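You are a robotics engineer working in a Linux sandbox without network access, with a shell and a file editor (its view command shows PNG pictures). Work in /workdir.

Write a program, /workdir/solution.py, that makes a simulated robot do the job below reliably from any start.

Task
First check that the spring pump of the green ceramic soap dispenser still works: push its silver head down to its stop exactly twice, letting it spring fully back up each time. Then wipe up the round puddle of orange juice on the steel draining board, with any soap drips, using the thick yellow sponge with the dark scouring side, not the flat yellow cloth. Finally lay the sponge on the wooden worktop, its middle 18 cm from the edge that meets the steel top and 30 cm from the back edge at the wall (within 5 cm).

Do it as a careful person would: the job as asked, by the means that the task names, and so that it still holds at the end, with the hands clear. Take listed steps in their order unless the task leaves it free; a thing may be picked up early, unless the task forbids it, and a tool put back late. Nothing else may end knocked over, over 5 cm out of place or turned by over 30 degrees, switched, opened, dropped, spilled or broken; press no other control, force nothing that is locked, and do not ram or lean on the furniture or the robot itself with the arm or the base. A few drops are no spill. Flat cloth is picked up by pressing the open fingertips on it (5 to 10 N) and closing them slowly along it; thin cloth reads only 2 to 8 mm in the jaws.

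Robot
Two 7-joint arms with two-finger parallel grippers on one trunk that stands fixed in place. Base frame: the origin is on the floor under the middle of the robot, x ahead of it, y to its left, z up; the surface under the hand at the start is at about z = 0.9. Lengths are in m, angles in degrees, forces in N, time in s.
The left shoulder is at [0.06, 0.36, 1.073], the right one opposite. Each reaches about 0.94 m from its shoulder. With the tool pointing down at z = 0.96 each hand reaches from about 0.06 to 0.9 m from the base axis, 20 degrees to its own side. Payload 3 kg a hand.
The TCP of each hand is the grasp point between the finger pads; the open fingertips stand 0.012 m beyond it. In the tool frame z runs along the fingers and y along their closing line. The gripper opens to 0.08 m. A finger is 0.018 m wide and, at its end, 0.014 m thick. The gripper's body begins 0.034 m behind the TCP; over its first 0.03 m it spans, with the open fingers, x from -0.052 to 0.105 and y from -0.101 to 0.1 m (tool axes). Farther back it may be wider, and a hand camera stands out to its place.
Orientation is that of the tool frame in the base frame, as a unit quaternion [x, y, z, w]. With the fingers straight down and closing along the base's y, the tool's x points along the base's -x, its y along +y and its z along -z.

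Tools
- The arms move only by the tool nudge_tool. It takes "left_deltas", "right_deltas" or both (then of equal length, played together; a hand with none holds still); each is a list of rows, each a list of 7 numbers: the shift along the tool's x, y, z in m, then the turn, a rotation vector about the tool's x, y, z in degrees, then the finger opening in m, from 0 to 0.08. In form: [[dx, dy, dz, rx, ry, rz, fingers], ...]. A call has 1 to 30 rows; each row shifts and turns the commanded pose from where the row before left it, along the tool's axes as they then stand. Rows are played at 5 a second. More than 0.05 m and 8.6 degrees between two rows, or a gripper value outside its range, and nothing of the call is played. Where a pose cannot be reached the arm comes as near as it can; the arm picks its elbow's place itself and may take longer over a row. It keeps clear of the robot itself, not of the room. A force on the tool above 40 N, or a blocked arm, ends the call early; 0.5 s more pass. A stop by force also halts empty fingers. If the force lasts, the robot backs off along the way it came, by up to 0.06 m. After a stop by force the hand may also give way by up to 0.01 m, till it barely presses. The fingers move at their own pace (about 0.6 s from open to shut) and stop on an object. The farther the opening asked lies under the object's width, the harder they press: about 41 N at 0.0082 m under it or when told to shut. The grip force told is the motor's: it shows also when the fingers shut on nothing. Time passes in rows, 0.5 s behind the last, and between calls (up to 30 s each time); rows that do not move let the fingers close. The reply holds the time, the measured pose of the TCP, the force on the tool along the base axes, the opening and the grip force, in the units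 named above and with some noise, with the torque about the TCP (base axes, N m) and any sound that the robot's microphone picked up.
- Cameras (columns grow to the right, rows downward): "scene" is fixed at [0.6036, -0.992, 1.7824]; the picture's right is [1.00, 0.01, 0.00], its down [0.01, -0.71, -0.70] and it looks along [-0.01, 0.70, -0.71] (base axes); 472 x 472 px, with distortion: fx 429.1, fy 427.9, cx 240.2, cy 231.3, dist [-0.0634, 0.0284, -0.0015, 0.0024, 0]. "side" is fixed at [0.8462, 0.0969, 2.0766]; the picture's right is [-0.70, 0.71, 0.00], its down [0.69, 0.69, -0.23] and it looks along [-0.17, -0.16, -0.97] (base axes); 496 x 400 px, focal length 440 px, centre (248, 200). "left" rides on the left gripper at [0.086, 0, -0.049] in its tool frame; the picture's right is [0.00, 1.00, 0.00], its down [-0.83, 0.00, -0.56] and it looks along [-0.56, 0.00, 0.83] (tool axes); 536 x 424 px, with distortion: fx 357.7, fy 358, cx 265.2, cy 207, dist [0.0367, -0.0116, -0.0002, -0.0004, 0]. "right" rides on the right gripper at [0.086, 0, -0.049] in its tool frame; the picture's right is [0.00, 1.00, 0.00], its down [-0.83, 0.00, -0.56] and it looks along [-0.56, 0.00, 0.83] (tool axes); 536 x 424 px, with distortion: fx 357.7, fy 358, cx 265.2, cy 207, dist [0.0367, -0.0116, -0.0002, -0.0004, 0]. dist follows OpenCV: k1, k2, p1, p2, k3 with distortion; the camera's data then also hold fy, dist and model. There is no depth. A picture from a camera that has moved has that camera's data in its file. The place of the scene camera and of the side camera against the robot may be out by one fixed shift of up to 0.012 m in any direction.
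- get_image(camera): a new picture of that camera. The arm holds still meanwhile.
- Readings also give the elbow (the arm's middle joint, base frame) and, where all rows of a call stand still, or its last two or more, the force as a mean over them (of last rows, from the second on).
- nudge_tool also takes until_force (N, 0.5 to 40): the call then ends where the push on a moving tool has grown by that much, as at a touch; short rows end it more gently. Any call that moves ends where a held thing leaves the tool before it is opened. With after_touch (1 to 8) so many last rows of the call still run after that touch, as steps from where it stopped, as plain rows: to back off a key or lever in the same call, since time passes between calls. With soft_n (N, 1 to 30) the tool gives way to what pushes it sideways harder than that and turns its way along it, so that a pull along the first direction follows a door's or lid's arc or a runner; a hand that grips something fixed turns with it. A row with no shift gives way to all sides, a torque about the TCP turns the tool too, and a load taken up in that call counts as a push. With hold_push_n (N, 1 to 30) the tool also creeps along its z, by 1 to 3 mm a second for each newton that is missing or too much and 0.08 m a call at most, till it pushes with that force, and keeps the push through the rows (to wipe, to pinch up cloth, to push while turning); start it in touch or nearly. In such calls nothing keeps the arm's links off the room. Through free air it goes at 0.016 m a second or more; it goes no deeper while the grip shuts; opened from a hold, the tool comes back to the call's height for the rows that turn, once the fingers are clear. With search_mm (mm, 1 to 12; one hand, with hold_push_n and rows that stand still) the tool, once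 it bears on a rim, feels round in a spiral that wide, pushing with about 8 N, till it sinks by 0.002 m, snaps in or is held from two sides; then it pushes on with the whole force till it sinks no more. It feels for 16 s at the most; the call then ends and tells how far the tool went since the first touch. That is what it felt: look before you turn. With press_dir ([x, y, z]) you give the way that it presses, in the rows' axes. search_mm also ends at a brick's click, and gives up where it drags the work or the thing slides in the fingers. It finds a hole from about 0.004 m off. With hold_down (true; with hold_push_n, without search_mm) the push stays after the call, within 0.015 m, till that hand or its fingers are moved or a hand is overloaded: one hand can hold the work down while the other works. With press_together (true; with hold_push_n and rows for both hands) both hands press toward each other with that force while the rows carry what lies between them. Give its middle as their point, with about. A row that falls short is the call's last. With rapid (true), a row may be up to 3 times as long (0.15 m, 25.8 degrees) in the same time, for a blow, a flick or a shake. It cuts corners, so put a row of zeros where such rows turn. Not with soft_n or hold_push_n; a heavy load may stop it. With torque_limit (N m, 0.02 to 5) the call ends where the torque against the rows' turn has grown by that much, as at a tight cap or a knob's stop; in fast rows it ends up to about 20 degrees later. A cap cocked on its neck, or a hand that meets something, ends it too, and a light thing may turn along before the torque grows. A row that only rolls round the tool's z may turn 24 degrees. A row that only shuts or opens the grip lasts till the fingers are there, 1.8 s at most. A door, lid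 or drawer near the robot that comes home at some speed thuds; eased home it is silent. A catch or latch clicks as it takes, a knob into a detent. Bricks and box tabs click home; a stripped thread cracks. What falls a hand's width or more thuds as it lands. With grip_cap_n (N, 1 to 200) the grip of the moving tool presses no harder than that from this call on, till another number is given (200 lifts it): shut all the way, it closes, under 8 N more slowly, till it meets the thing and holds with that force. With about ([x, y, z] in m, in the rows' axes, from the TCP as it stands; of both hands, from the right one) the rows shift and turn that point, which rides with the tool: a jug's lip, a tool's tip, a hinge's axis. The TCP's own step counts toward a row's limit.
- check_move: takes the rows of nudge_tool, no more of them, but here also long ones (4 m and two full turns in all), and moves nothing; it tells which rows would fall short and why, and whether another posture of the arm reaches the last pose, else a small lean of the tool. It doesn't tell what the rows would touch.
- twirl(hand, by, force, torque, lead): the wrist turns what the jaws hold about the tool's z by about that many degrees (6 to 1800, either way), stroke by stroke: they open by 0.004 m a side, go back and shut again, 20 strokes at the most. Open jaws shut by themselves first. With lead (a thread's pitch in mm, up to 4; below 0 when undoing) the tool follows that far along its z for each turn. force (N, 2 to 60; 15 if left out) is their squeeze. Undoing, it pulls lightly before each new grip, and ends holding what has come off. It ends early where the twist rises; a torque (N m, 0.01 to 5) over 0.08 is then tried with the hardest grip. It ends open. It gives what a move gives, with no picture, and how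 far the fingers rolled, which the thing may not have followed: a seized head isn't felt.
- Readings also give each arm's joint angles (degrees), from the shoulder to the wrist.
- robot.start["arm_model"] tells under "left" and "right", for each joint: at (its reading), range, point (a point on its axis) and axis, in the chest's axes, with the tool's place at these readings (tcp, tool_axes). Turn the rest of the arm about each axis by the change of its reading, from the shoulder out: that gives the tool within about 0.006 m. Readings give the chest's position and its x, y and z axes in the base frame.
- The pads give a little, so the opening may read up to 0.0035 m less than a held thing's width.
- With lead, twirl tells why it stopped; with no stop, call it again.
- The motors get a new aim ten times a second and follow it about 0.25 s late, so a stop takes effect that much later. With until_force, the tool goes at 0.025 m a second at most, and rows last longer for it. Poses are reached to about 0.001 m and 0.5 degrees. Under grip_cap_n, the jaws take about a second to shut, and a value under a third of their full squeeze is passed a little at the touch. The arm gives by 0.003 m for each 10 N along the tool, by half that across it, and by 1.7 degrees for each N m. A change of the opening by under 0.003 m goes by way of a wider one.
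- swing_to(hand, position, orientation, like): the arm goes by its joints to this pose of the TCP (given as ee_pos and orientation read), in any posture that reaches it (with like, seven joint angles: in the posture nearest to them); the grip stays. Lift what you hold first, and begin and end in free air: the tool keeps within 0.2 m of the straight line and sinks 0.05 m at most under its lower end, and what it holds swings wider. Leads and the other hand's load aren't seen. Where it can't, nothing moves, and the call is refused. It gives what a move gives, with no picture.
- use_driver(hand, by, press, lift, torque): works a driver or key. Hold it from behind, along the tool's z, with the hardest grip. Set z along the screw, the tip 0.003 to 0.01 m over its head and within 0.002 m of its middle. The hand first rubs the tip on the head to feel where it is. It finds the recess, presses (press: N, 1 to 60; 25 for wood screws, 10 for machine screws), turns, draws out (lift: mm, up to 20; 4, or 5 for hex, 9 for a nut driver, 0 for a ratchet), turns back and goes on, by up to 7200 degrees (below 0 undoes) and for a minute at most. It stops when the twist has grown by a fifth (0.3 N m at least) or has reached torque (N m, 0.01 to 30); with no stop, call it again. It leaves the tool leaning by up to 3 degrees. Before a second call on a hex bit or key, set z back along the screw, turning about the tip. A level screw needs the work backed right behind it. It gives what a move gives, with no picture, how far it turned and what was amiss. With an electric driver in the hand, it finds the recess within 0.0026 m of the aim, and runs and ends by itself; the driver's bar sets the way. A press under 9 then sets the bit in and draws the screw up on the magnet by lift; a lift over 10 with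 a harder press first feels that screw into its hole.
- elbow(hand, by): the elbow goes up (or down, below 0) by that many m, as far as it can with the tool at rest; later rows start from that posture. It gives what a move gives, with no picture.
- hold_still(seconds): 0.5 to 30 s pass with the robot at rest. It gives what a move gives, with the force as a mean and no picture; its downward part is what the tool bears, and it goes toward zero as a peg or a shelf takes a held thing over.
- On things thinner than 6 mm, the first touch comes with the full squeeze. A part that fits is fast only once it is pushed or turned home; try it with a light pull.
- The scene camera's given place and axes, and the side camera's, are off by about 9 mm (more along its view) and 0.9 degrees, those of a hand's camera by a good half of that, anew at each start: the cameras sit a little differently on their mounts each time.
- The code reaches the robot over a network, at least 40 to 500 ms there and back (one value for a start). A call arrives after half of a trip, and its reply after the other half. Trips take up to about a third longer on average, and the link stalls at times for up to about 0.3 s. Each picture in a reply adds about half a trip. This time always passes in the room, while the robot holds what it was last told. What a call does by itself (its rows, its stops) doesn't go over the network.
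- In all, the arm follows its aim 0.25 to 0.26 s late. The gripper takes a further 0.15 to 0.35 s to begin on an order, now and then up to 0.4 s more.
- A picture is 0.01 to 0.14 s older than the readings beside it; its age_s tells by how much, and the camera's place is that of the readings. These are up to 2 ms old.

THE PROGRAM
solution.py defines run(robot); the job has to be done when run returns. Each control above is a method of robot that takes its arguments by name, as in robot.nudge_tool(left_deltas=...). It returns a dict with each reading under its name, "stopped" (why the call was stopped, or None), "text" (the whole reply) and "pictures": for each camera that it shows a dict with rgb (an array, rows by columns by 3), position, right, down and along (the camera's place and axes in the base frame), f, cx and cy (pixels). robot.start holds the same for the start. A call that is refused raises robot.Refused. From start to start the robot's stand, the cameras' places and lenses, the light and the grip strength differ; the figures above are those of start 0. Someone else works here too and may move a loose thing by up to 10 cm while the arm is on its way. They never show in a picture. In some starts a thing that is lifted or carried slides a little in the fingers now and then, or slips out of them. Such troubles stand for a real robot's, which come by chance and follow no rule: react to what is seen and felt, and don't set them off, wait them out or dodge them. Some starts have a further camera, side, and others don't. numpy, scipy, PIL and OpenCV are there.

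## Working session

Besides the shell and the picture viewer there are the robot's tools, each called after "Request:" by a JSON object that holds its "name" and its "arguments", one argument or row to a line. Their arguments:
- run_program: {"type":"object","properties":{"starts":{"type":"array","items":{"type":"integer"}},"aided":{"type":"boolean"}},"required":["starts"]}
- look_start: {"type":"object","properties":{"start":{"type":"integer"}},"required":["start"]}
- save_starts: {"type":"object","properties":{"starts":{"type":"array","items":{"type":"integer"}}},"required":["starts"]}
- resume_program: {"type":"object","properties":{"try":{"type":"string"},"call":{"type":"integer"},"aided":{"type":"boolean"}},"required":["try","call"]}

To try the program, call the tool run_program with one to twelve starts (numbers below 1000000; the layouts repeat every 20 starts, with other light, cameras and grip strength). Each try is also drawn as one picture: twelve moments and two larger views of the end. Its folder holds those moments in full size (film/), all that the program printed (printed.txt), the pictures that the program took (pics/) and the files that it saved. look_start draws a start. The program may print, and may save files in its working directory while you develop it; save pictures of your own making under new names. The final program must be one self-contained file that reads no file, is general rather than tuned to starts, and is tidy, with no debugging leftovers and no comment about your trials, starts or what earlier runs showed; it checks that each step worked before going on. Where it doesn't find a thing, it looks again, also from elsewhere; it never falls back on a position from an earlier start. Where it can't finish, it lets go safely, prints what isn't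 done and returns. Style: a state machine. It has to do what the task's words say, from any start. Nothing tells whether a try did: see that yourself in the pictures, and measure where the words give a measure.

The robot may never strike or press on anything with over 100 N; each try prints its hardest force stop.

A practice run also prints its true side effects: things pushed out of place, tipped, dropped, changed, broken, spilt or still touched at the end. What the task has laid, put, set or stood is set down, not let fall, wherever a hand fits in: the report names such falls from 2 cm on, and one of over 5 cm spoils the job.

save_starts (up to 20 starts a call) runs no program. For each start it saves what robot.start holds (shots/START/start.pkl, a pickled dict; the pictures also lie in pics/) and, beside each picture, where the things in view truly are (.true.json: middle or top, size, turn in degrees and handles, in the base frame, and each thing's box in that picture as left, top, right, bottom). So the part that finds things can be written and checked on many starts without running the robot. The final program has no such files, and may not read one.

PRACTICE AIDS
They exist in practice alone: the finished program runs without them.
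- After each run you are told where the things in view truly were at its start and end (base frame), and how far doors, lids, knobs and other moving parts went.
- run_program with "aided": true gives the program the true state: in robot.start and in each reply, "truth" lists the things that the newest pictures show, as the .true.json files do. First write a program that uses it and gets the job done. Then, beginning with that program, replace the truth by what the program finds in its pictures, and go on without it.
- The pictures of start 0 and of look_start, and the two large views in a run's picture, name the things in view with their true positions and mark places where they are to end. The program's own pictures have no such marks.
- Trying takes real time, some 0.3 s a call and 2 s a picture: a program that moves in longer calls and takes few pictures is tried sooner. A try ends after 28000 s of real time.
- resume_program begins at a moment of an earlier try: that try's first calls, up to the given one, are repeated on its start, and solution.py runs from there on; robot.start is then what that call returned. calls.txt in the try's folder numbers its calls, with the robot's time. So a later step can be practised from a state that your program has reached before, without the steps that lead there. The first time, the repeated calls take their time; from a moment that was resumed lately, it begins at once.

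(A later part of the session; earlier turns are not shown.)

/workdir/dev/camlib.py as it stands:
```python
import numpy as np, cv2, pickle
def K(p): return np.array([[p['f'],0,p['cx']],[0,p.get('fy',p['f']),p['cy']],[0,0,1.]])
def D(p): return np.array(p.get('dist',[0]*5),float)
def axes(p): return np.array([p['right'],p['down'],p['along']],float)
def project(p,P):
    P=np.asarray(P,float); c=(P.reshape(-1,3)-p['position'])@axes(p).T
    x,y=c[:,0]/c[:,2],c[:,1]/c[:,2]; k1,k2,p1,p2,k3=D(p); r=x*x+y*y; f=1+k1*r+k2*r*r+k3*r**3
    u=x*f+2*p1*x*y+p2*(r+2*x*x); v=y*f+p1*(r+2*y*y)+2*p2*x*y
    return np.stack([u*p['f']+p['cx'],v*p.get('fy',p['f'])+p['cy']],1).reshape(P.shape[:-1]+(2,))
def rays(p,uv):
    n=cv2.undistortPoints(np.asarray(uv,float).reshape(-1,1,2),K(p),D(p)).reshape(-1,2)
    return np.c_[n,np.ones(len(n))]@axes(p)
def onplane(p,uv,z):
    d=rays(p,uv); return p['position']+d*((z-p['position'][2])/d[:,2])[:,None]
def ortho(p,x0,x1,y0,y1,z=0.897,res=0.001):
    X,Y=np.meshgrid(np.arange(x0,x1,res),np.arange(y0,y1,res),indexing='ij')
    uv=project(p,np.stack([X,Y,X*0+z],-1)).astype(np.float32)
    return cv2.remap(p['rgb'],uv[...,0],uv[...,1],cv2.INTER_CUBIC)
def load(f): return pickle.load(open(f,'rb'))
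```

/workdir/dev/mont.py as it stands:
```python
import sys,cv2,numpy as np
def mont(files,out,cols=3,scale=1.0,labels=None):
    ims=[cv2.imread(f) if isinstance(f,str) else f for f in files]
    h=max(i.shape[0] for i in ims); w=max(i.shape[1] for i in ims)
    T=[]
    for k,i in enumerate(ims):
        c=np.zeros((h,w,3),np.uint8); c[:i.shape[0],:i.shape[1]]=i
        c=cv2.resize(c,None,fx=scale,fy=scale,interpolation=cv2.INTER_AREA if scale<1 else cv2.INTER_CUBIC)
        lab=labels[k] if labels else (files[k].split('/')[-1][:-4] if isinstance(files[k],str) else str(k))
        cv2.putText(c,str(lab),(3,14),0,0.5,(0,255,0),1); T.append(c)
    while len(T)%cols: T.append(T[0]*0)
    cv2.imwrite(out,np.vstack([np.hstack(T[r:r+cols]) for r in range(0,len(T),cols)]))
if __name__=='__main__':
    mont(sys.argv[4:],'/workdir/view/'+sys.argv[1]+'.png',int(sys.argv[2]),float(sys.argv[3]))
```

View /workdir/view/m.png

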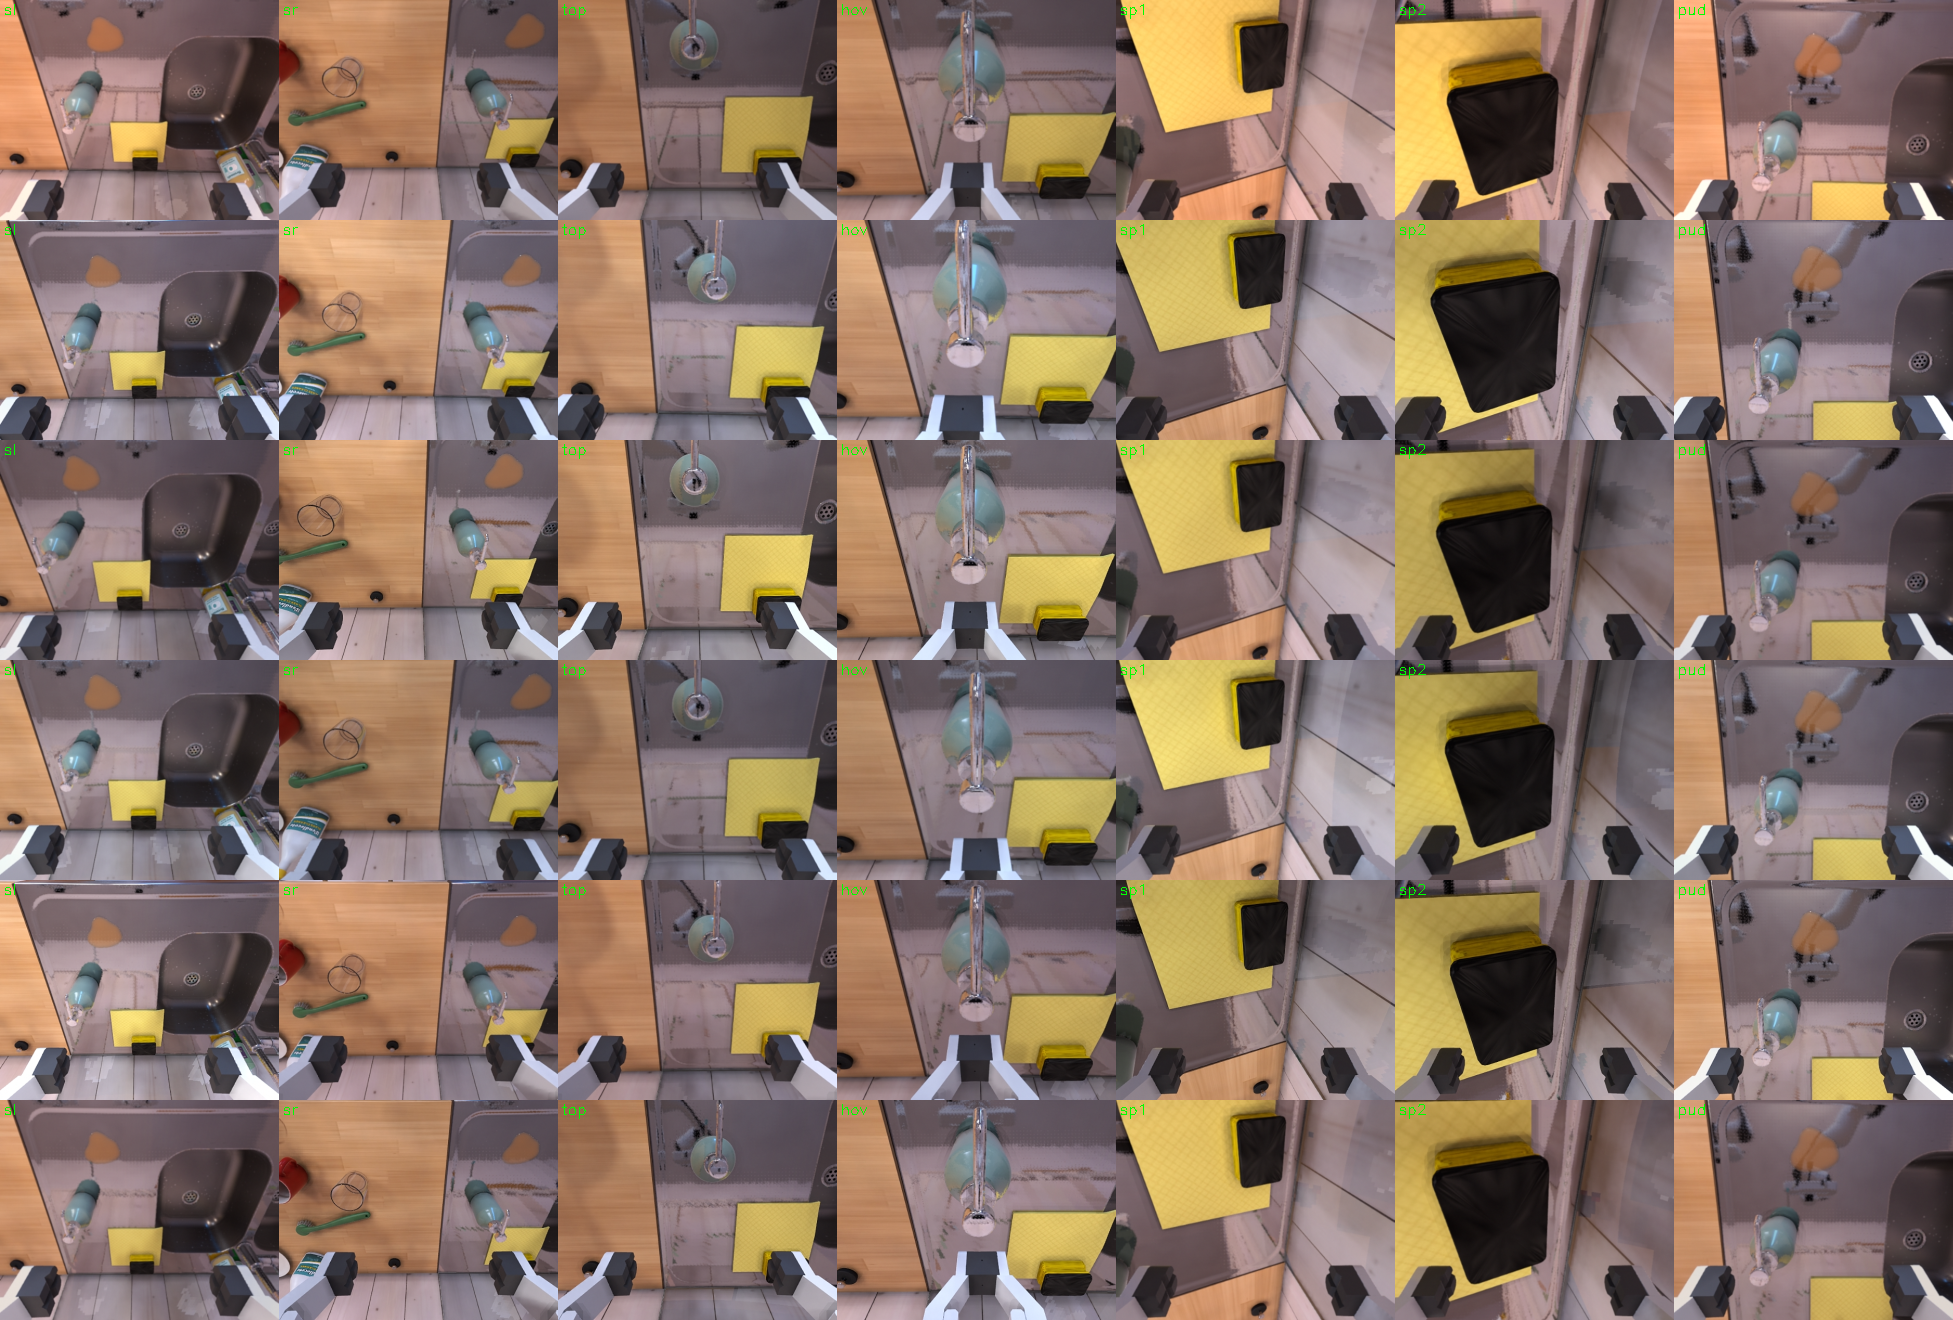

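```bash
cd /workdir; cat > dev/fing.py <<'EOF'
import sys; sys.path.insert(0,'/workdir/dev')
from camlib import *
F=[];ims=[]
for i in range(20):
    s=load(f'shots/{i}/start.pkl')
    for h in ('left','right'):
        p=s['pictures'][h]
        X,Y=np.meshgrid(np.arange(-0.7,0.7,1/1000),np.arange(0.2,0.6,1/1000))
        P=p['position']+np.stack([X,Y,X*0+1],-1)@axes(p)
        uv=project(p,P).astype(np.float32)
        o=cv2.remap(p['rgb'],uv[...,0],uv[...,1],cv2.INTER_LINEAR,borderMode=cv2.BORDER_REPLICATE).astype(float)
        g=cv2.GaussianBlur(o[...,0],(0,0),1.5)
        bg=np.median(g[250:,450:950]); fg=np.percentile(g[200:350,:400],8)
        m=cv2.morphologyEx((g<(bg+fg)/2+3).astype(np.uint8),cv2.MORPH_OPEN,np.ones((15,15)))
        n,lab,st,_=cv2.connectedComponentsWithStats(m)
        f=[]
        for side in (0,1):
            ks=[k for k in range(1,n) if (st[k,0]<700)==(side==0) and st[k,4]>9000]
            k=max(ks,key=lambda k:st[k,4]+100*(st[k,1]+st[k,3]))
            mm=lab==k; cols=np.where(mm.any(0))[0]
            inner=cols.max() if side==0 else cols.min()
            cc=np.arange(inner-75,inner-45) if side==0 else np.arange(inner+45,inner+75)
            top=np.median(mm[:,cc].argmax(0))
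            f+=[inner/1000-0.7,top/1000+0.2]
        ok=abs(f[1]-f[3])<0.025
        if ok:
            F.append(f); ims.append(g/bg)
F=np.array(F); print(len(F)); sep=F[:,2]-F[:,0]
print('1/sep mean',1/np.mean(1/sep),'depth',np.mean(0.08/sep),np.std(0.08/sep))
d=0.08/sep; print('mid',np.mean((F[:,0]+F[:,2])/2*d),np.std((F[:,0]+F[:,2])/2*d))
dt=d-0.0103; v=(F[:,1]+F[:,3])/2; print('top',np.mean(v*dt),np.std(v*dt),np.mean(dt),'roll',np.std((F[:,3]-F[:,1])/sep)*57)
# mean picture in the nominal frame
s0=1/np.mean(1/sep); v0=np.mean(v*dt)/np.mean(dt); acc=[]
for f,g,s in zip(F,ims,sep):
    X,Y=np.meshgrid(np.arange(-0.7,0.7,1/1000),np.arange(0.2,0.6,1/1000))
    u=X*s/s0+(f[0]+f[2])/2; w=(Y-v0)*s/s0+(f[1]+f[3])/2
    acc.append(cv2.remap(g.astype(np.float32),((u+0.7)*1000).astype(np.float32),((w-0.2)*1000).astype(np.float32),cv2.INTER_LINEAR,borderValue=np.nan))
M=np.nanmedian(acc,0); print(s0,v0)
M=np.nan_to_num(M); M=(M+M[:,::-1])/2
for vv in np.arange(0.33,0.53,0.02):
    r=M[int((vv-0.2)*1000)]; dk=np.where(r[700:]<0.7)[0]
    if len(dk): print(round(vv,2),dk.min()/1000,dk.max()/1000)
for uu in np.arange(0.41,0.56,0.02):
    dk=np.where(M[:,int((uu+0.7)*1000)]<0.7)[0]; print('u',round(uu,2),dk.min()/1000+0.2)
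EOF
python3 dev/fing.py 2>/dev/null
cat > dev/col.py <<'EOF'
import sys,glob; sys.path.insert(0,'/workdir/dev')
from camlib import *
from collections import defaultdict
S=defaultdict(list)
def neutral(rgb):
    px=rgb[::4,::4].reshape(-1,3).astype(float); px=px[(px.max(1)>50)&(px.max(1)<250)]
    sat=1-px.min(1)/px.max(1); return np.median(px[sat<np.percentile(sat,50)],0)
for d in sorted(glob.glob('runs/005_start*')):
    for n,ref in (('sl','sl'),('sr','sr'),('top','sr'),('hov','sr'),('sp1','sl'),('sp2','sl'),('pud','sl')):
        x=load(f'{d}/{n}.pkl'); p=x['pic']; w=neutral(load(f'{d}/{ref}.pkl')['pic']['rgb'])
        if n in('sl','sr'): S['white'].append(np.r_[w/w.mean()*100,])
        img=np.clip(cv2.GaussianBlur(p['rgb'],(0,0),1)/w*w.mean(),0,255).astype(np.float32)
        hsv=cv2.cvtColor(img/255,cv2.COLOR_RGB2HSV); hsv[...,1]*=100; hsv[...,2]*=255/w.mean()*100
        T={t['name']:t for t in x['truth']}; o=np.array(T['scouring sponge']['centre'])-[0.857,0.203,0.924]
        pts={'teal':[0.557,0.02,0.96],'teal2':[0.595,0.048,1.01],'teal3':[0.595,-0.01,1.0],'mirror':[0.557,0.02,0.85],'top':[0.857,0.203,0.945],'side':[0.826,0.203,0.912],'end':[0.857,0.247,0.915],'cloth':[0.76,0.18,0.902],'puddle':[0.44,0.09,0.897],'wood':[0.7,-0.14,0.9],'steel':[0.42,0.18,0.897],'steel2':[0.68,-0.05,0.897],'brush':[0.66,-0.46,0.92]}
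        use={'sl':'teal mirror top side cloth puddle wood steel steel2','sr':'teal mirror puddle wood brush','top':'teal2 teal3','hov':'teal','sp1':'top cloth side','sp2':'top end','pud':'puddle teal steel'}[n].split()
        for k in use:
            u,v=project(p,np.array(pts[k])+o).round().astype(int)
            if 0<=u<536 and 0<=v<424: S[k+' '+n].append(hsv[v,u])
for k in sorted(S):
    a=np.array(S[k]); print(k.ljust(12),len(a),a.min(0).round().astype(int),np.median(a,0).round().astype(int),a.max(0).round().astype(int))
EOF
python3 dev/col.py
```

```text
brush sr     10 [37 30 66] [119  33  82] [126  46  93]
cloth sl     10 [ 55  49 162] [ 57  51 179] [ 62  54 203]
cloth sp1    10 [ 54  50 141] [ 56  51 179] [ 63  54 200]
end sp2      10 [47 60 52] [49 99 84] [ 51 100 101]
mirror sl    10 [170  24  81] [177  28  90] [182  29 109]
mirror sr    10 [174  26  74] [179  29  81] [182  31  92]
puddle pud   10 [ 29  45 103] [ 30  49 116] [ 32  52 137]
puddle sl    10 [ 29  48 113] [ 30  49 120] [ 32  51 137]
puddle sr    10 [ 29  47 100] [ 31  48 107] [ 31  49 114]
side sl      10 [ 55  76 132] [ 56  93 141] [ 58  98 174]
side sp1     10 [ 55  65 114] [ 56  96 153] [ 58  98 171]
steel pud    10 [229   4  78] [239   6  85] [261   8 103]
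steel sl     10 [312   3  79] [348   5  85] [358   8  97]
steel2 sl    10 [ 16   1 107] [ 38   6 123] [230  25 141]
teal hov     10 [20  3 73] [200   7 105] [300  34 161]
teal pud     10 [178  16 116] [180  19 130] [182  21 143]
teal sl      10 [177  20 119] [181  25 129] [183  26 148]
teal sr      10 [181  25 114] [184  28 117] [186  29 128]
teal2 top    10 [147   1  73] [169  16  85] [325  19  99]
teal3 top    10 [75 11 90] [90 17 98] [ 96  20 111]
top sl       10 [22  6 20] [33 11 24] [78 22 26]
top sp1      10 [ 8  6 18] [32 11 27] [72 17 31]
top sp2      10 [ 2  9 14] [28 13 18] [331  21  25]
white        20 [100  93  94] [104  95 101] [113  96 105]
wood sl      10 [ 33  42 148] [ 34  45 160] [ 36  46 186]
wood sr      10 [ 33  43 135] [ 35  46 143] [ 36  48 152]
```

```bash
cd /workdir; sed -i 's/            k=max(ks/            if not ks: f+=[0,side]; continue\n            k=max(ks/' dev/fing.py; python3 dev/fing.py 2>&1 | grep -v -i warn | tail -28
python3 - <<'EOF'
import sys,glob; sys.path.insert(0,'/workdir/dev')
from camlib import *; from mont import mont
def neutral(rgb):
    px=rgb[::4,::4].reshape(-1,3).astype(float); px=px[(px.max(1)>50)&(px.max(1)<250)]
    sat=1-px.min(1)/px.max(1); return np.median(px[sat<np.percentile(sat,50)],0)
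ims=[]
for s in (2,4,9):
    d=f'runs/005_start{s}'
    for n,ref in (('sl','sl'),('sr','sr'),('top','sr'),('hov','sr'),('pud','sl')):
        p=load(f'{d}/{n}.pkl')['pic']; w=neutral(load(f'{d}/{ref}.pkl')['pic']['rgb'])
        im=cv2.GaussianBlur(p['rgb'].astype(np.float32),(0,0),1)/w
        g=(im[...,1]-im[...,0])/(im[...,1]+im[...,0]+0.05)
        o=p['rgb'][:,:,::-1]//2
        o[g>0.02]=(255,0,0); o[g>0.035]=(0,255,0); o[g>0.06]=(0,255,255)
        ims.append(o)
mont(ims,'view/m.png',5,0.55)
EOF
```

```text
36
1/sep mean 0.7135905906123593 depth 0.11210910156669662 0.026310852954949736
mid -0.002149738437679468 0.005875716758867209
top 0.033847429054065466 0.005294395986369879 0.10180910156669662 roll 0.6959032957718818
0.7135905906123593 0.33245975588824467
0.33 0.448 0.699
0.35 0.371 0.699
0.37 0.37 0.504
0.39 0.358 0.699
0.41 0.356 0.699
0.43 0.358 0.699
0.45 0.363 0.699
0.47 0.372 0.699
0.49 0.388 0.699
0.51 0.383 0.699
u 0.41 0.332
u 0.43 0.331
u 0.45 0.33
u 0.47 0.33
u 0.49 0.34299999999999997
u 0.51 0.383
u 0.53 0.42200000000000004
u 0.55 0.462
```

View /workdir/view/m.png

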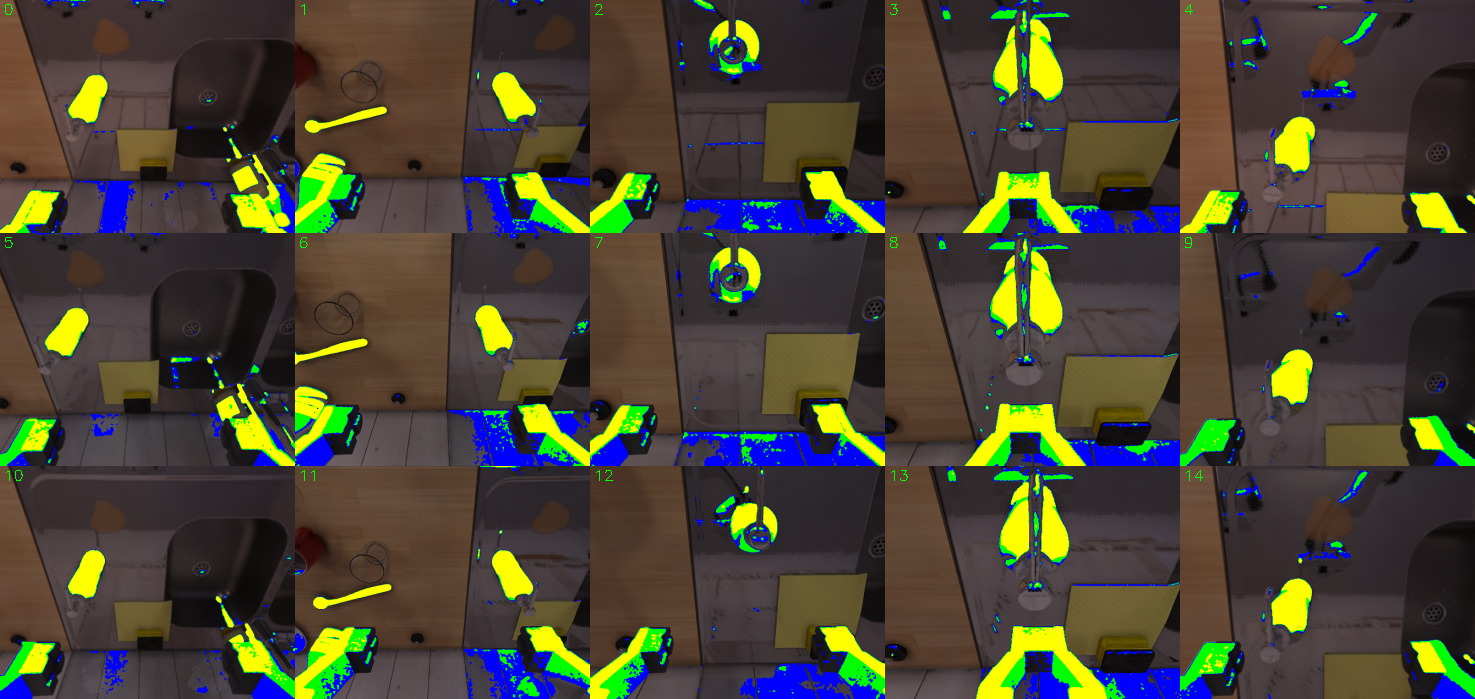

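```bash
cd /workdir; sed -i 's/ok=abs(f\[1\]-f\[3\])<0.025/ok=abs(f[1]-f[3])<0.025 and 0.66<f[2]-f[0]<0.95 and abs(f[0]+f[2])<0.2/' dev/fing.py; python3 dev/fing.py 2>&1 | grep -v -i warn | tail -28
```

```text
31
1/sep mean 0.7819869868341778 depth 0.10230349270116973 0.0061107776140126744
mid -0.0006283969718574847 0.0026211689322941305
top 0.03217058953376841 0.003130512626335734 0.09200349270116973 roll 0.4974069117802102
0.7819869868341778 0.349667046209425
0.35 0.421 0.526
0.37 0.407 0.54
0.39 0.407 0.551
0.41 0.392 0.561
0.43 0.39 0.571
0.45 0.391 0.581
0.47 0.395 0.591
0.49 0.401 0.601
0.51 0.418 0.607
u 0.41 0.363
u 0.43 0.35
u 0.45 0.349
u 0.47 0.349
u 0.49 0.348
u 0.51 0.348
u 0.53 0.354
u 0.55 0.20600000000000002
```

```bash
cd /workdir/dev && cat > p1_head.py <<'EOF'
"""Test the soap pump twice, wipe the draining board, lay the sponge on the worktop.

The job runs as a state machine (class Job). Every place is measured with the hand
cameras; the constants only describe the robot and the sizes and looks of the things.
"""
from dataclasses import dataclass
from itertools import product

import cv2
import numpy as np
from scipy import ndimage, sparse, stats
from scipy.sparse.csgraph import dijkstra
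from scipy.spatial.transform import Rotation

HANDS = ("left", "right")
UP = np.array([0.0, 0.0, 1.0])
SURFACE = 0.9                       # height of the worktop and the draining board
FROM_SEAM, FROM_WALL = 0.18, 0.30   # where the sponge is to lie
STROKES = 2

SPONGE_LENGTH, SPONGE_WIDTH, SPONGE_HEIGHT = 0.088, 0.065, 0.044
SCOURER_HEIGHT = 0.041              # middle of the dark layer
BOTTLE_RADIUS, BOTTLE_HEIGHT = 0.038, 0.125
HEAD_HEIGHT, SPOUT_HEIGHT, SPOUT_LENGTH = 0.162, 0.153, 0.076
DRIP_RADIUS = 0.035

OPEN = 0.08
CAMERA = np.array([0.086, 0.0, -0.049])     # in the tool frame


def heading(angle):
    """Level unit vector(s) at an angle in degrees."""
    return np.stack([np.cos(np.radians(angle)), np.sin(np.radians(angle))], -1)


def bearing(vector):
    return np.degrees(np.arctan2(vector[1], vector[0]))


def wrap(angle, period=360.0):
    return (angle + period / 2) % period - period / 2


def at(xy, z):
    """Points xy set at the height z."""
    x, y, z = np.broadcast_arrays(np.asarray(xy)[..., 0], np.asarray(xy)[..., 1], z)
    return np.stack([x, y, z], -1).astype(float)


def disc(radius):
    return cv2.getStructuringElement(cv2.MORPH_ELLIPSE, (2 * radius + 1, 2 * radius + 1))


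def opened(mask, radius):
    return cv2.morphologyEx(mask.astype(np.uint8), cv2.MORPH_OPEN, disc(radius)) > 0


def closed(mask, radius):
    return cv2.morphologyEx(mask.astype(np.uint8), cv2.MORPH_CLOSE, disc(radius)) > 0


def largest(mask):
    labels, count = ndimage.label(mask)
    return labels == 1 + np.argmax(np.bincount(labels.ravel())[1:]) if count else mask


class Grid:
    """Cells over the counter; rows run along x and columns along y."""

    def __init__(self, low, high, step):
        self.low, self.step = np.asarray(low, float), step
        axes = [np.arange(a, b + step / 2, step) for a, b in zip(low, high)]
        self.xy = np.stack(np.meshgrid(*axes, indexing="ij"), -1)

    @classmethod
    def around(cls, centre, reach, step):
        return cls(np.asarray(centre) - reach, np.asarray(centre) + reach, step)

    def best(self, score):
        return self.xy[np.unravel_index(np.argmax(score), score.shape)]

    def cells(self, xy):
        index = np.rint((np.asarray(xy) - self.low) / self.step).astype(int)
        index = np.clip(index, 0, np.array(self.xy.shape[:2]) - 1)
        return index[..., 0], index[..., 1]


COUNTER = Grid((0.2, -0.7), (1.1, 0.5), 0.004)

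EOF
cat > p2_vision.py <<'EOF'

# ---------------------------------------------------------------- seeing

# Outline of one dark fingertip in an exactly mounted hand camera, jaws open:
# image x, image y (at focal length 1), depth, and the outward normal.
FINGERTIP = np.array([
    [0.440, 0.349, 0.092, 0.0, -1.0], [0.460, 0.349, 0.092, 0.0, -1.0],
    [0.480, 0.349, 0.092, 0.0, -1.0], [0.500, 0.349, 0.092, 0.0, -1.0],
    [0.407, 0.375, 0.097, -1.0, 0.0], [0.392, 0.410, 0.101, -1.0, 0.0],
    [0.390, 0.430, 0.102, -1.0, 0.0], [0.391, 0.450, 0.102, -1.0, 0.0],
    [0.395, 0.470, 0.100, -1.0, 0.0], [0.401, 0.490, 0.098, -1.0, 0.1],
    [0.540, 0.370, 0.089, 0.9, -0.4], [0.561, 0.410, 0.084, 0.9, -0.4]])


def to_pixels(picture, local):
    """Pixels of points given in the camera's axes."""
    depth = np.maximum(local[..., 2], 1e-3)
    x, y = (np.clip(local[..., i] / depth, -1.2, 1.2) for i in (0, 1))
    k1, k2, p1, p2, k3 = picture.get("dist", np.zeros(5))
    r = x * x + y * y
    scale = 1 + r * (k1 + r * (k2 + r * k3))
    u = x * scale + 2 * p1 * x * y + p2 * (r + 2 * x * x)
    v = y * scale + 2 * p2 * x * y + p1 * (r + 2 * y * y)
    return np.stack([u * picture["f"] + picture["cx"],
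                     v * picture.get("fy", picture["f"]) + picture["cy"]], -1)


def read_pixels(image, pixels):
    """Bilinear values of an image, 0 outside it."""
    return ndimage.map_coordinates(image, [pixels[..., 1], pixels[..., 0]], np.float32, order=1)


def mounting_error(picture):
    """Shift of a hand camera along its own axes, found from where it sees the open fingertips."""
    grey = np.log(cv2.GaussianBlur(picture["rgb"].mean(2), (0, 0), 1.0) + 10)
    outline = np.vstack([FINGERTIP, FINGERTIP * [-1, 1, 1, -1, 1]])
    shift = np.zeros(3)
    for step, band in ((0.002, 0.014), (0.0004, 0.006)):
        shifts = shift + step * np.array(list(product(range(-6, 7), range(-6, 7), range(-10, 11))))
        outer, inner = (
            read_pixels(grey, to_pixels(
                picture, at(outline[:, :2] + side * outline[:, 3:], 1) * outline[:, 2:3] - shifts[:, None]))
            for side in (band, -band))
        score = (np.tanh(2 * (outer - inner)) * (inner > 0) * (outer > 0)).mean(1)
        shift = shifts[np.argmax(score)]
    return shift, score.max()


def neutral_colour(picture):
    """Colour of the greyer half of a picture, which stands for the camera's cast."""
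    colours = picture["rgb"][::4, ::4].reshape(-1, 3).astype(np.float32) + 1
    colours = colours[(colours.max(1) > 0.5 * np.median(colours.max(1))) & (colours.max(1) < 250)]
    saturation = 1 - colours.min(1) / colours.max(1)
    return np.median(colours[saturation <= np.median(saturation)], 0)


class View:
    """A hand camera's picture with its corrected place and its colour masks."""

    def __init__(self, picture, shift, neutral, fingers):
        self.picture = picture
        self.axes = np.array([picture["right"], picture["down"], picture["along"]])
        self.origin = np.asarray(picture["position"]) + shift @ self.axes
        hidden = np.zeros(picture["rgb"].shape[:2], np.uint8)
        for corners in fingers:
            cv2.fillConvexPoly(hidden, cv2.convexHull(self.project(corners).astype(np.int32)), 1)
        self.seen = hidden == 0
        rgb = cv2.GaussianBlur(picture["rgb"].astype(np.float32), (0, 0), 1.0) / neutral
        hue, saturation, self.value = cv2.split(cv2.cvtColor(rgb, cv2.COLOR_RGB2HSV))
        red, green, blue = cv2.split(rgb)
        self.teal = self.seen & (green - red > 0.045 * (green + red + 0.05)) & (blue > 0.8 * green)
        self.dark = self.seen & (self.value < 0.42)
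        self.yellow = self.seen & (hue > 42) & (hue < 75) & (saturation > 0.72) & ~self.dark
        self.orange = self.seen & (hue > 15) & (hue < 44) & (saturation > 0.27) & (self.value > 0.55)

    def project(self, points):
        return to_pixels(self.picture, (points - self.origin) @ self.axes.T)

    def sample(self, image, points):
        return read_pixels(image.astype(np.float32), self.project(points))


@dataclass
class Dispenser:
    xy: np.ndarray
    spout: float = 0.0      # heading of the spout

    @property
    def drip(self):
        return self.xy + SPOUT_LENGTH * heading(self.spout)


@dataclass
class Sponge:
    xy: np.ndarray
    yaw: float              # heading of its long side
    flat: bool = True       # dark side up


def bottle_match(view, xy, band):
    """How well a teal cylinder standing at each xy fits the outline in the view."""
    sight = xy - view.origin[:2]
    distance = np.maximum(np.linalg.norm(sight, axis=-1, keepdims=True), 1.5 * BOTTLE_RADIUS)
    across = sight[..., ::-1] * [-1, 1] / distance
    half = BOTTLE_RADIUS / np.sqrt(1 - (BOTTLE_RADIUS / distance) ** 2)
    heights = SURFACE + np.linspace(0.005, 0.075, 5)

    def teal(offset):
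        return view.sample(view.teal, at((xy + offset * across)[..., None, :], heights)).mean(-1)

    return sum(teal(side * (half - band)) - teal(side * (half + band)) for side in (-1, 1)) / 2


def find_bottle(views, near=None):
    """Axis of the dispenser where all the views agree on it, or None."""
    grid = Grid((0.3, -0.4), (1.0, 0.4), 0.008) if near is None else Grid.around(near, 0.024, 0.004)
    score = np.min([bottle_match(view, grid.xy, 0.012) for view in views], 0)
    if score.max() < 0.5:
        return None
    grid = Grid.around(grid.best(ndimage.gaussian_filter(score, 1.0)), 0.015, 0.001)
    score = sum(bottle_match(view, grid.xy, band) for view in views for band in (0.002, 0.004, 0.007))
    return grid.best(ndimage.gaussian_filter(score, 1.5))


def find_spout(views, xy):
    """Heading of the chrome spout: the spoke round the head that has sharp edges in every view."""
    angles = np.arange(0.0, 360.0, 3.0)
    spokes = heading(angles)[:, None, None] * np.linspace(0.028, SPOUT_LENGTH - 0.012, 10)[:, None, None]
    across = heading(angles + 90)[:, None, None] * np.linspace(-0.008, 0.008, 13)[:, None]
    points = at(xy + spokes + across, SURFACE + SPOUT_HEIGHT)
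    score = 0
    for view in views:
        profile = view.sample(view.value, points)
        edges = np.median(np.abs(np.diff(profile, axis=2)).sum(2), 1)
        score = score + np.log(edges + 0.05)
    return wrap(angles[np.argmax(ndimage.gaussian_filter1d(score, 1.5, mode="wrap"))])


def sponge_template(grid, yaw, margin):
    """Mask of the sponge's top, grown by a margin, in the cells of a grid."""
    xy = Grid.around((0, 0), np.ceil(0.07 / grid.step) * grid.step, grid.step).xy
    return ((np.abs(xy @ heading(yaw)) < SPONGE_LENGTH / 2 + margin)
            & (np.abs(xy @ heading(yaw + 90)) < SPONGE_WIDTH / 2 + margin)).astype(np.float32)


def outline_box(points):
    """Middle, heading, length and width of the smallest rectangle round some points."""
    centre, sides, angle = cv2.minAreaRect((points * 1000).astype(np.float32))
    return np.array(centre) / 1000, angle + (90 if sides[1] > sides[0] else 0), max(sides) / 1000, min(sides) / 1000


def find_sponge(view):
    """The sponge lying dark side up: a dark rectangle of its size beside strong yellow, or None."""
    height = SURFACE + SCOURER_HEIGHT
    dark = view.sample(view.dark, at(COUNTER.xy, height))
    yellow = view.sample(view.yellow, at(COUNTER.xy, height))
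    beside_yellow = cv2.blur(yellow, (31, 31)) > 0.012
    best = (0.6, None, None)
    for yaw in range(0, 180, 10):
        inside = sponge_template(COUNTER, yaw, -0.003)
        ring = sponge_template(COUNTER, yaw, 0.014) - sponge_template(COUNTER, yaw, 0.005)
        score = cv2.filter2D(dark, -1, inside / inside.sum() - 0.7 * ring / ring.sum()) * beside_yellow
        if score.max() > best[0]:
            best = (score.max(), COUNTER.best(score), yaw)
    _, xy, yaw = best
    if xy is None:
        return None
    grid = Grid.around(xy, 0.07, 0.001)
    window = sponge_template(grid, yaw, 0.011)[:grid.xy.shape[0], :grid.xy.shape[1]] > 0
    top = largest(opened((view.sample(view.dark, at(grid.xy, height)) > 0.5) & window, 3))
    centre, angle, length, width = outline_box(grid.xy[top])
    if abs(length - SPONGE_LENGTH) > 0.018 or abs(width - SPONGE_WIDTH) > 0.015:
        return Sponge(xy, yaw)
    return Sponge(centre, angle)


def find_turned_sponge(view):
    """The sponge lying on another face, or None; exact only when seen from straight above."""
    points = at(COUNTER.xy, SURFACE + SPONGE_HEIGHT)
    foam = largest(opened(closed(view.sample(view.yellow, points) > 0.5, 1), 2))
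    if not 0.0012 < foam.sum() * COUNTER.step ** 2 < 0.015:
        return None
    scourer = (view.sample(view.dark, points) > 0.5) & ndimage.binary_dilation(foam, disc(3))
    centre, angle, _, _ = outline_box(COUNTER.xy[foam | scourer])
    return Sponge(centre, angle, flat=False)


def edge_line(mask, seen, axis):
    """A point and the direction of a mask's straight far edge along x (axis 0) or y (axis 1)."""
    beyond = np.roll(seen & ~mask, -3, axis)
    last = mask.shape[axis] - 1 - np.argmax(np.flip(mask, axis), axis)
    lines = np.arange(len(last))
    cells = (last, lines) if axis == 0 else (lines, last)
    points = COUNTER.xy[cells][mask[cells] & beyond[cells]]
    if len(points) < 25:
        return None
    slope, offset = stats.siegelslopes(points[:, axis] + COUNTER.step / 2, points[:, 1 - axis])
    point, direction = np.array([offset, 0.0]), np.array([slope, 1.0]) / np.hypot(slope, 1)
    return (point, direction) if axis == 0 else (point[::-1], direction[::-1])


@dataclass
class Worktop:
    corner: np.ndarray      # where the seam with the steel meets the wall
    to_wall: np.ndarray     # unit vectors
    to_steel: np.ndarray
    wood: np.ndarray        # cells of COUNTER: the top, and what stands on it
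    clutter: np.ndarray

    @property
    def goal(self):
        return self.corner - FROM_WALL * self.to_wall - FROM_SEAM * self.to_steel

    def from_wall(self, xy):
        return (self.corner - xy) @ self.to_wall

    def from_seam(self, xy):
        return (self.corner - xy) @ self.to_steel


def find_worktop(view):
    """The wooden top with its two edges and the things on it, or None."""
    points = at(COUNTER.xy, SURFACE)
    seen = view.sample(view.seen, points) > 0.99
    bare = view.sample(view.orange, points) > 0.5
    wood = largest(opened(bare, 2))
    back, seam = edge_line(wood, seen, 0), edge_line(wood, seen, 1)
    if wood.sum() * COUNTER.step ** 2 < 0.06 or back is None or seam is None or abs(back[1] @ seam[1]) > 0.1:
        return None
    along = np.linalg.solve(np.column_stack([back[1], -seam[1]]), seam[0] - back[0])[0]
    to_wall = heading((bearing(seam[1]) + bearing(back[1]) - 90) / 2)
    top = Worktop(back[0] + along * back[1], to_wall, to_wall[::-1] * [-1, 1], convex(wood), wood)
    glass = cv2.morphologyEx(view.value, cv2.MORPH_BLACKHAT, disc(4)) > 0.15 * view.value
    glass = view.sample(cv2.dilate(glass.astype(np.uint8), disc(1)), points) > 0.3
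    inner = ndimage.binary_erosion(top.wood & seen, disc(3))
    top.clutter = opened(ndimage.binary_fill_holes(closed((glass | ~bare) & inner, 3)), 1)
    return top


def convex(mask):
    hull = np.zeros(mask.shape, np.uint8)
    cv2.fillConvexPoly(hull, cv2.convexHull(cv2.findNonZero(mask.astype(np.uint8))), 1)
    return hull > 0


def wall_offset(view, top, xy):
    """How much farther than thought the dark line at the wall's foot lies, seen from close by."""
    offsets = np.arange(-0.03, 0.03, 0.001)
    foot = xy + top.from_wall(xy) * top.to_wall + np.linspace(-0.1, 0.04, 15)[:, None] * top.to_steel
    points = at(foot + offsets[:, None, None] * top.to_wall, SURFACE)
    profile = np.median(view.sample(view.value, points), 1)
    dip = ndimage.grey_closing(profile, 13) - profile
    return offsets[np.argmax(dip)] if dip.max() > 0.1 and profile.min() > 0 else 0.0


def juice_cells(view, top):
    """Cells of COUNTER on the steel that look orange; mirror images may be among them."""
    steel = (top.from_seam(COUNTER.xy) < -0.015) & (top.from_wall(COUNTER.xy) > 0.03)
    return steel & (view.sample(view.orange, at(COUNTER.xy, SURFACE)) > 0.5)


def find_puddle(views, top):
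    """Cells of the round orange patch that lies at the same place in all the views, or None."""
    masks = [juice_cells(view, top) for view in views]
    core = largest(opened(np.all(masks, 0), 3))
    if core.sum() * COUNTER.step ** 2 < 0.0008:
        return None
    return opened(np.any(masks, 0), 3) & ndimage.binary_dilation(core, disc(4))

EOF
cat > tv.py <<'EOF'
import sys,glob,time,pickle; sys.path.insert(0,'/workdir/dev')
exec(open('/workdir/dev/p1_head.py').read()+open('/workdir/dev/p2_vision.py').read())
from mont import mont
np.set_printoptions(precision=1,suppress=True,linewidth=200)
def fingers(read,h):
    p=np.array(read[h+'_ee_pos']);R=Rotation.from_quat(read[h+'_orientation']);g=read[h+'_finger_gap']/2
    c=np.array([[x,g+y,z] for x in(-0.013,0.013) for y,z in((-0.003,0.014),(0.018,0.014),(-0.003,-0.04),(0.04,-0.04))])
    return [p+R.apply(c*[1,s,1]) for s in(-1,1)]
ims=[]
for d in sorted(glob.glob('/workdir/runs/005_start*')):
    X={n:pickle.load(open(f'{d}/{n}.pkl','rb')) for n in 'sl sr top hov sp1 sp2 pud'.split()}
    t0=time.time()
    cal={'left':(*mounting_error(X['sl']['pic']),neutral_colour(X['sl']['pic'])),'right':(*mounting_error(X['sr']['pic']),neutral_colour(X['sr']['pic']))}
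    V={}
    for n in X:
        h='right' if n in('sr','top','hov') else 'left'
        V[n]=View(X[n]['pic'],cal[h][0],cal[h][2],fingers(X[n]['read'],h))
    t1=time.time()
    T={t['name']:t for t in X['sl']['truth']}; sp=np.array(T['scouring sponge']['centre'][:2]); o=sp-[0.857,0.203]; ax=o+[0.595,0.02]
    e=lambda a,b: None if a is None else (a-b)*1000
    b=find_bottle([V['sl'],V['sr']]); bh=find_bottle([V['hov']],b); bp=find_bottle([V['pud']],b); t2=time.time()
    S=[find_sponge(V[n]) for n in('sl','sr','sp1','sp2')]; t3=time.time()
    top=find_worktop(V['sr']); pud=find_puddle([V['sl'],V['sr']],top); t4=time.time()
    w=[wall_offset(V[n],top,sp)+top.from_wall(sp) for n in('sp1','sp2')]
    print(d[-2:],'cal %.2f %.2f'%(cal['left'][1],cal['right'][1]),'bot',e(b,ax),e(bh,ax),e(bp,ax),'spout',find_spout([V['sl'],V['sr']],b),find_spout([V['sl'],V['sr'],V['hov']],b),'goal',e(top.goal,o+[0.65,-0.28]),'wall',np.array([top.from_wall(sp)]+w)*1000)
    print('     sponge',*[(str(e(s.xy,sp))+' %.0f'%wrap(s.yaw-91,180)) if s else None for s in S],'pud',(COUNTER.xy[pud].mean(0)-o)*1000,pud.sum(), 'T %.1f %.1f %.1f %.1f'%(t1-t0,t2-t1,t3-t2,t4-t3))
    im=np.zeros(pud.shape+(3,),np.uint8); im[top.wood]=(60,100,140); im[top.clutter]=(0,0,255); im[juice_cells(V['sl'],top)]=(255,0,0); im[juice_cells(V['sr'],top)]=(0,255,0); im[pud]=(0,200,255); ims.append(im)
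mont(ims,'/workdir/view/m.png',5,1)
EOF
python3 tv.py
```

```text
t1 cal 0.85 0.68 bot [ 5. -1.] [6. 0.] [ 9. -3.] spout -168.0 -12.0 goal [ 2. -4.] wall [95. 65. 87.]
     sponge [ 9. -1.] -1 [-110.9   76.1] -82 [ 0.9 -2.4] -0 [ 0.8 -3.4] 0 pud [436.9  90.8] 333 T 0.3 0.1 2.5 0.1
10 cal 0.79 0.86 bot [3. 1.] [5. 1.] [ 6. -4.] spout -162.0 -177.0 goal [0.8 3. ] wall [98.6 82.6 84.6]
     sponge [1.5 0.5] -1 [-111.   71.] -11 [-1.4  0.2] 0 [ 0.6 -1.5] 1 pud [435.8  90.3] 339 T 0.3 0.1 2.3 0.1
t2 cal 0.73 0.86 bot [3. 5.] [5. 0.] [ 7. -3.] spout -141.0 -174.0 goal [-6.  2.] wall [87. 57. 57.]
     sponge [6.5 2. ] -1 None [ 3.5 -3. ] -1 [ 1.6 -3.6] 0 pud [435.5  94. ] 349 T 0.2 0.1 2.2 0.1
t3 cal 0.90 0.79 bot [4. 1.] [3. 0.] [ 7. -3.] spout -144.0 -180.0 goal [-11.9   2.9] wall [88.9 85.9 58.9]
     sponge [6.6 2.1] 2 None [-0.4 -3.1] 1 [-0.4 -2.5] 1 pud [435.9  90.8] 318 T 0.2 0.1 2.3 0.1
t4 cal 0.85 0.78 bot [5. 0.] [ 4. -1.] [ 9. -4.] spout -165.0 -15.0 goal [-6. -4.] wall [87. 84. 85.]
     sponge [8.5 0. ] -1 None [-1.3 -2.6] 1 [ 0.2 -3.1] 1 pud [436.9  88.5] 335 T 0.2 0.1 2.3 0.1
t5 cal 0.85 0.89 bot [0. 3.] [4. 0.] [ 7. -4.] spout -138.0 -177.0 goal [-6.  2.] wall [87. 85. 85.]
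     sponge [ 9. -1.] -1 None [-0.5 -3. ] -1 [ 0.1 -3.4] 0 pud [435.7  91.5] 333 T 0.2 0.1 2.4 0.1
t6 cal 0.87 0.86 bot [ 4. -1.] [5. 0.] [ 3. -2.] spout -27.0 -180.0 goal [ 0. -2.] wall [93. 63. 86.]
     sponge [-6.7  0.4] 0 None [0.8 0.6] 1 [ 0.9 -1.9] 1 pud [431.7  89.1] 334 T 0.2 0.1 2.4 0.1
t7 cal 0.77 0.94 bot [3. 4.] [6. 1.] [11. -3.] spout -156.0 -174.0 goal [2. 4.] wall [95. 83. 85.]
     sponge [15.   0.5] -1 [ 6.2 10.7] 2 [-1.4 -3. ] 1 [ 0.3 -2.8] 1 pud [438.3  93.3] 347 T 0.2 0.1 2.3 0.1
t8 cal 0.82 0.75 bot [ 2. -1.] [ 4. -1.] [ 8. -4.] spout -141.0 -180.0 goal [-2. -2.] wall [91. 61. 85.]
     sponge [ 4.4 -3.4] 3 None [-0.9 -1.8] 0 [ 0.3 -2.5] 1 pud [435.   87.9] 333 T 0.2 0.1 2.4 0.1
t9 cal 0.88 0.89 bot [-3. -1.] [5. 0.] [ 5. -6.] spout -177.0 -180.0 goal [-8. -2.] wall [85. 55. 85.]
     sponge [-1.1 -7.1] 1 None [-0.6 -0.6] -0 [ 1.  -2.4] 0 pud [432.1  87.2] 324 T 0.2 0.1 2.3 0.1
```

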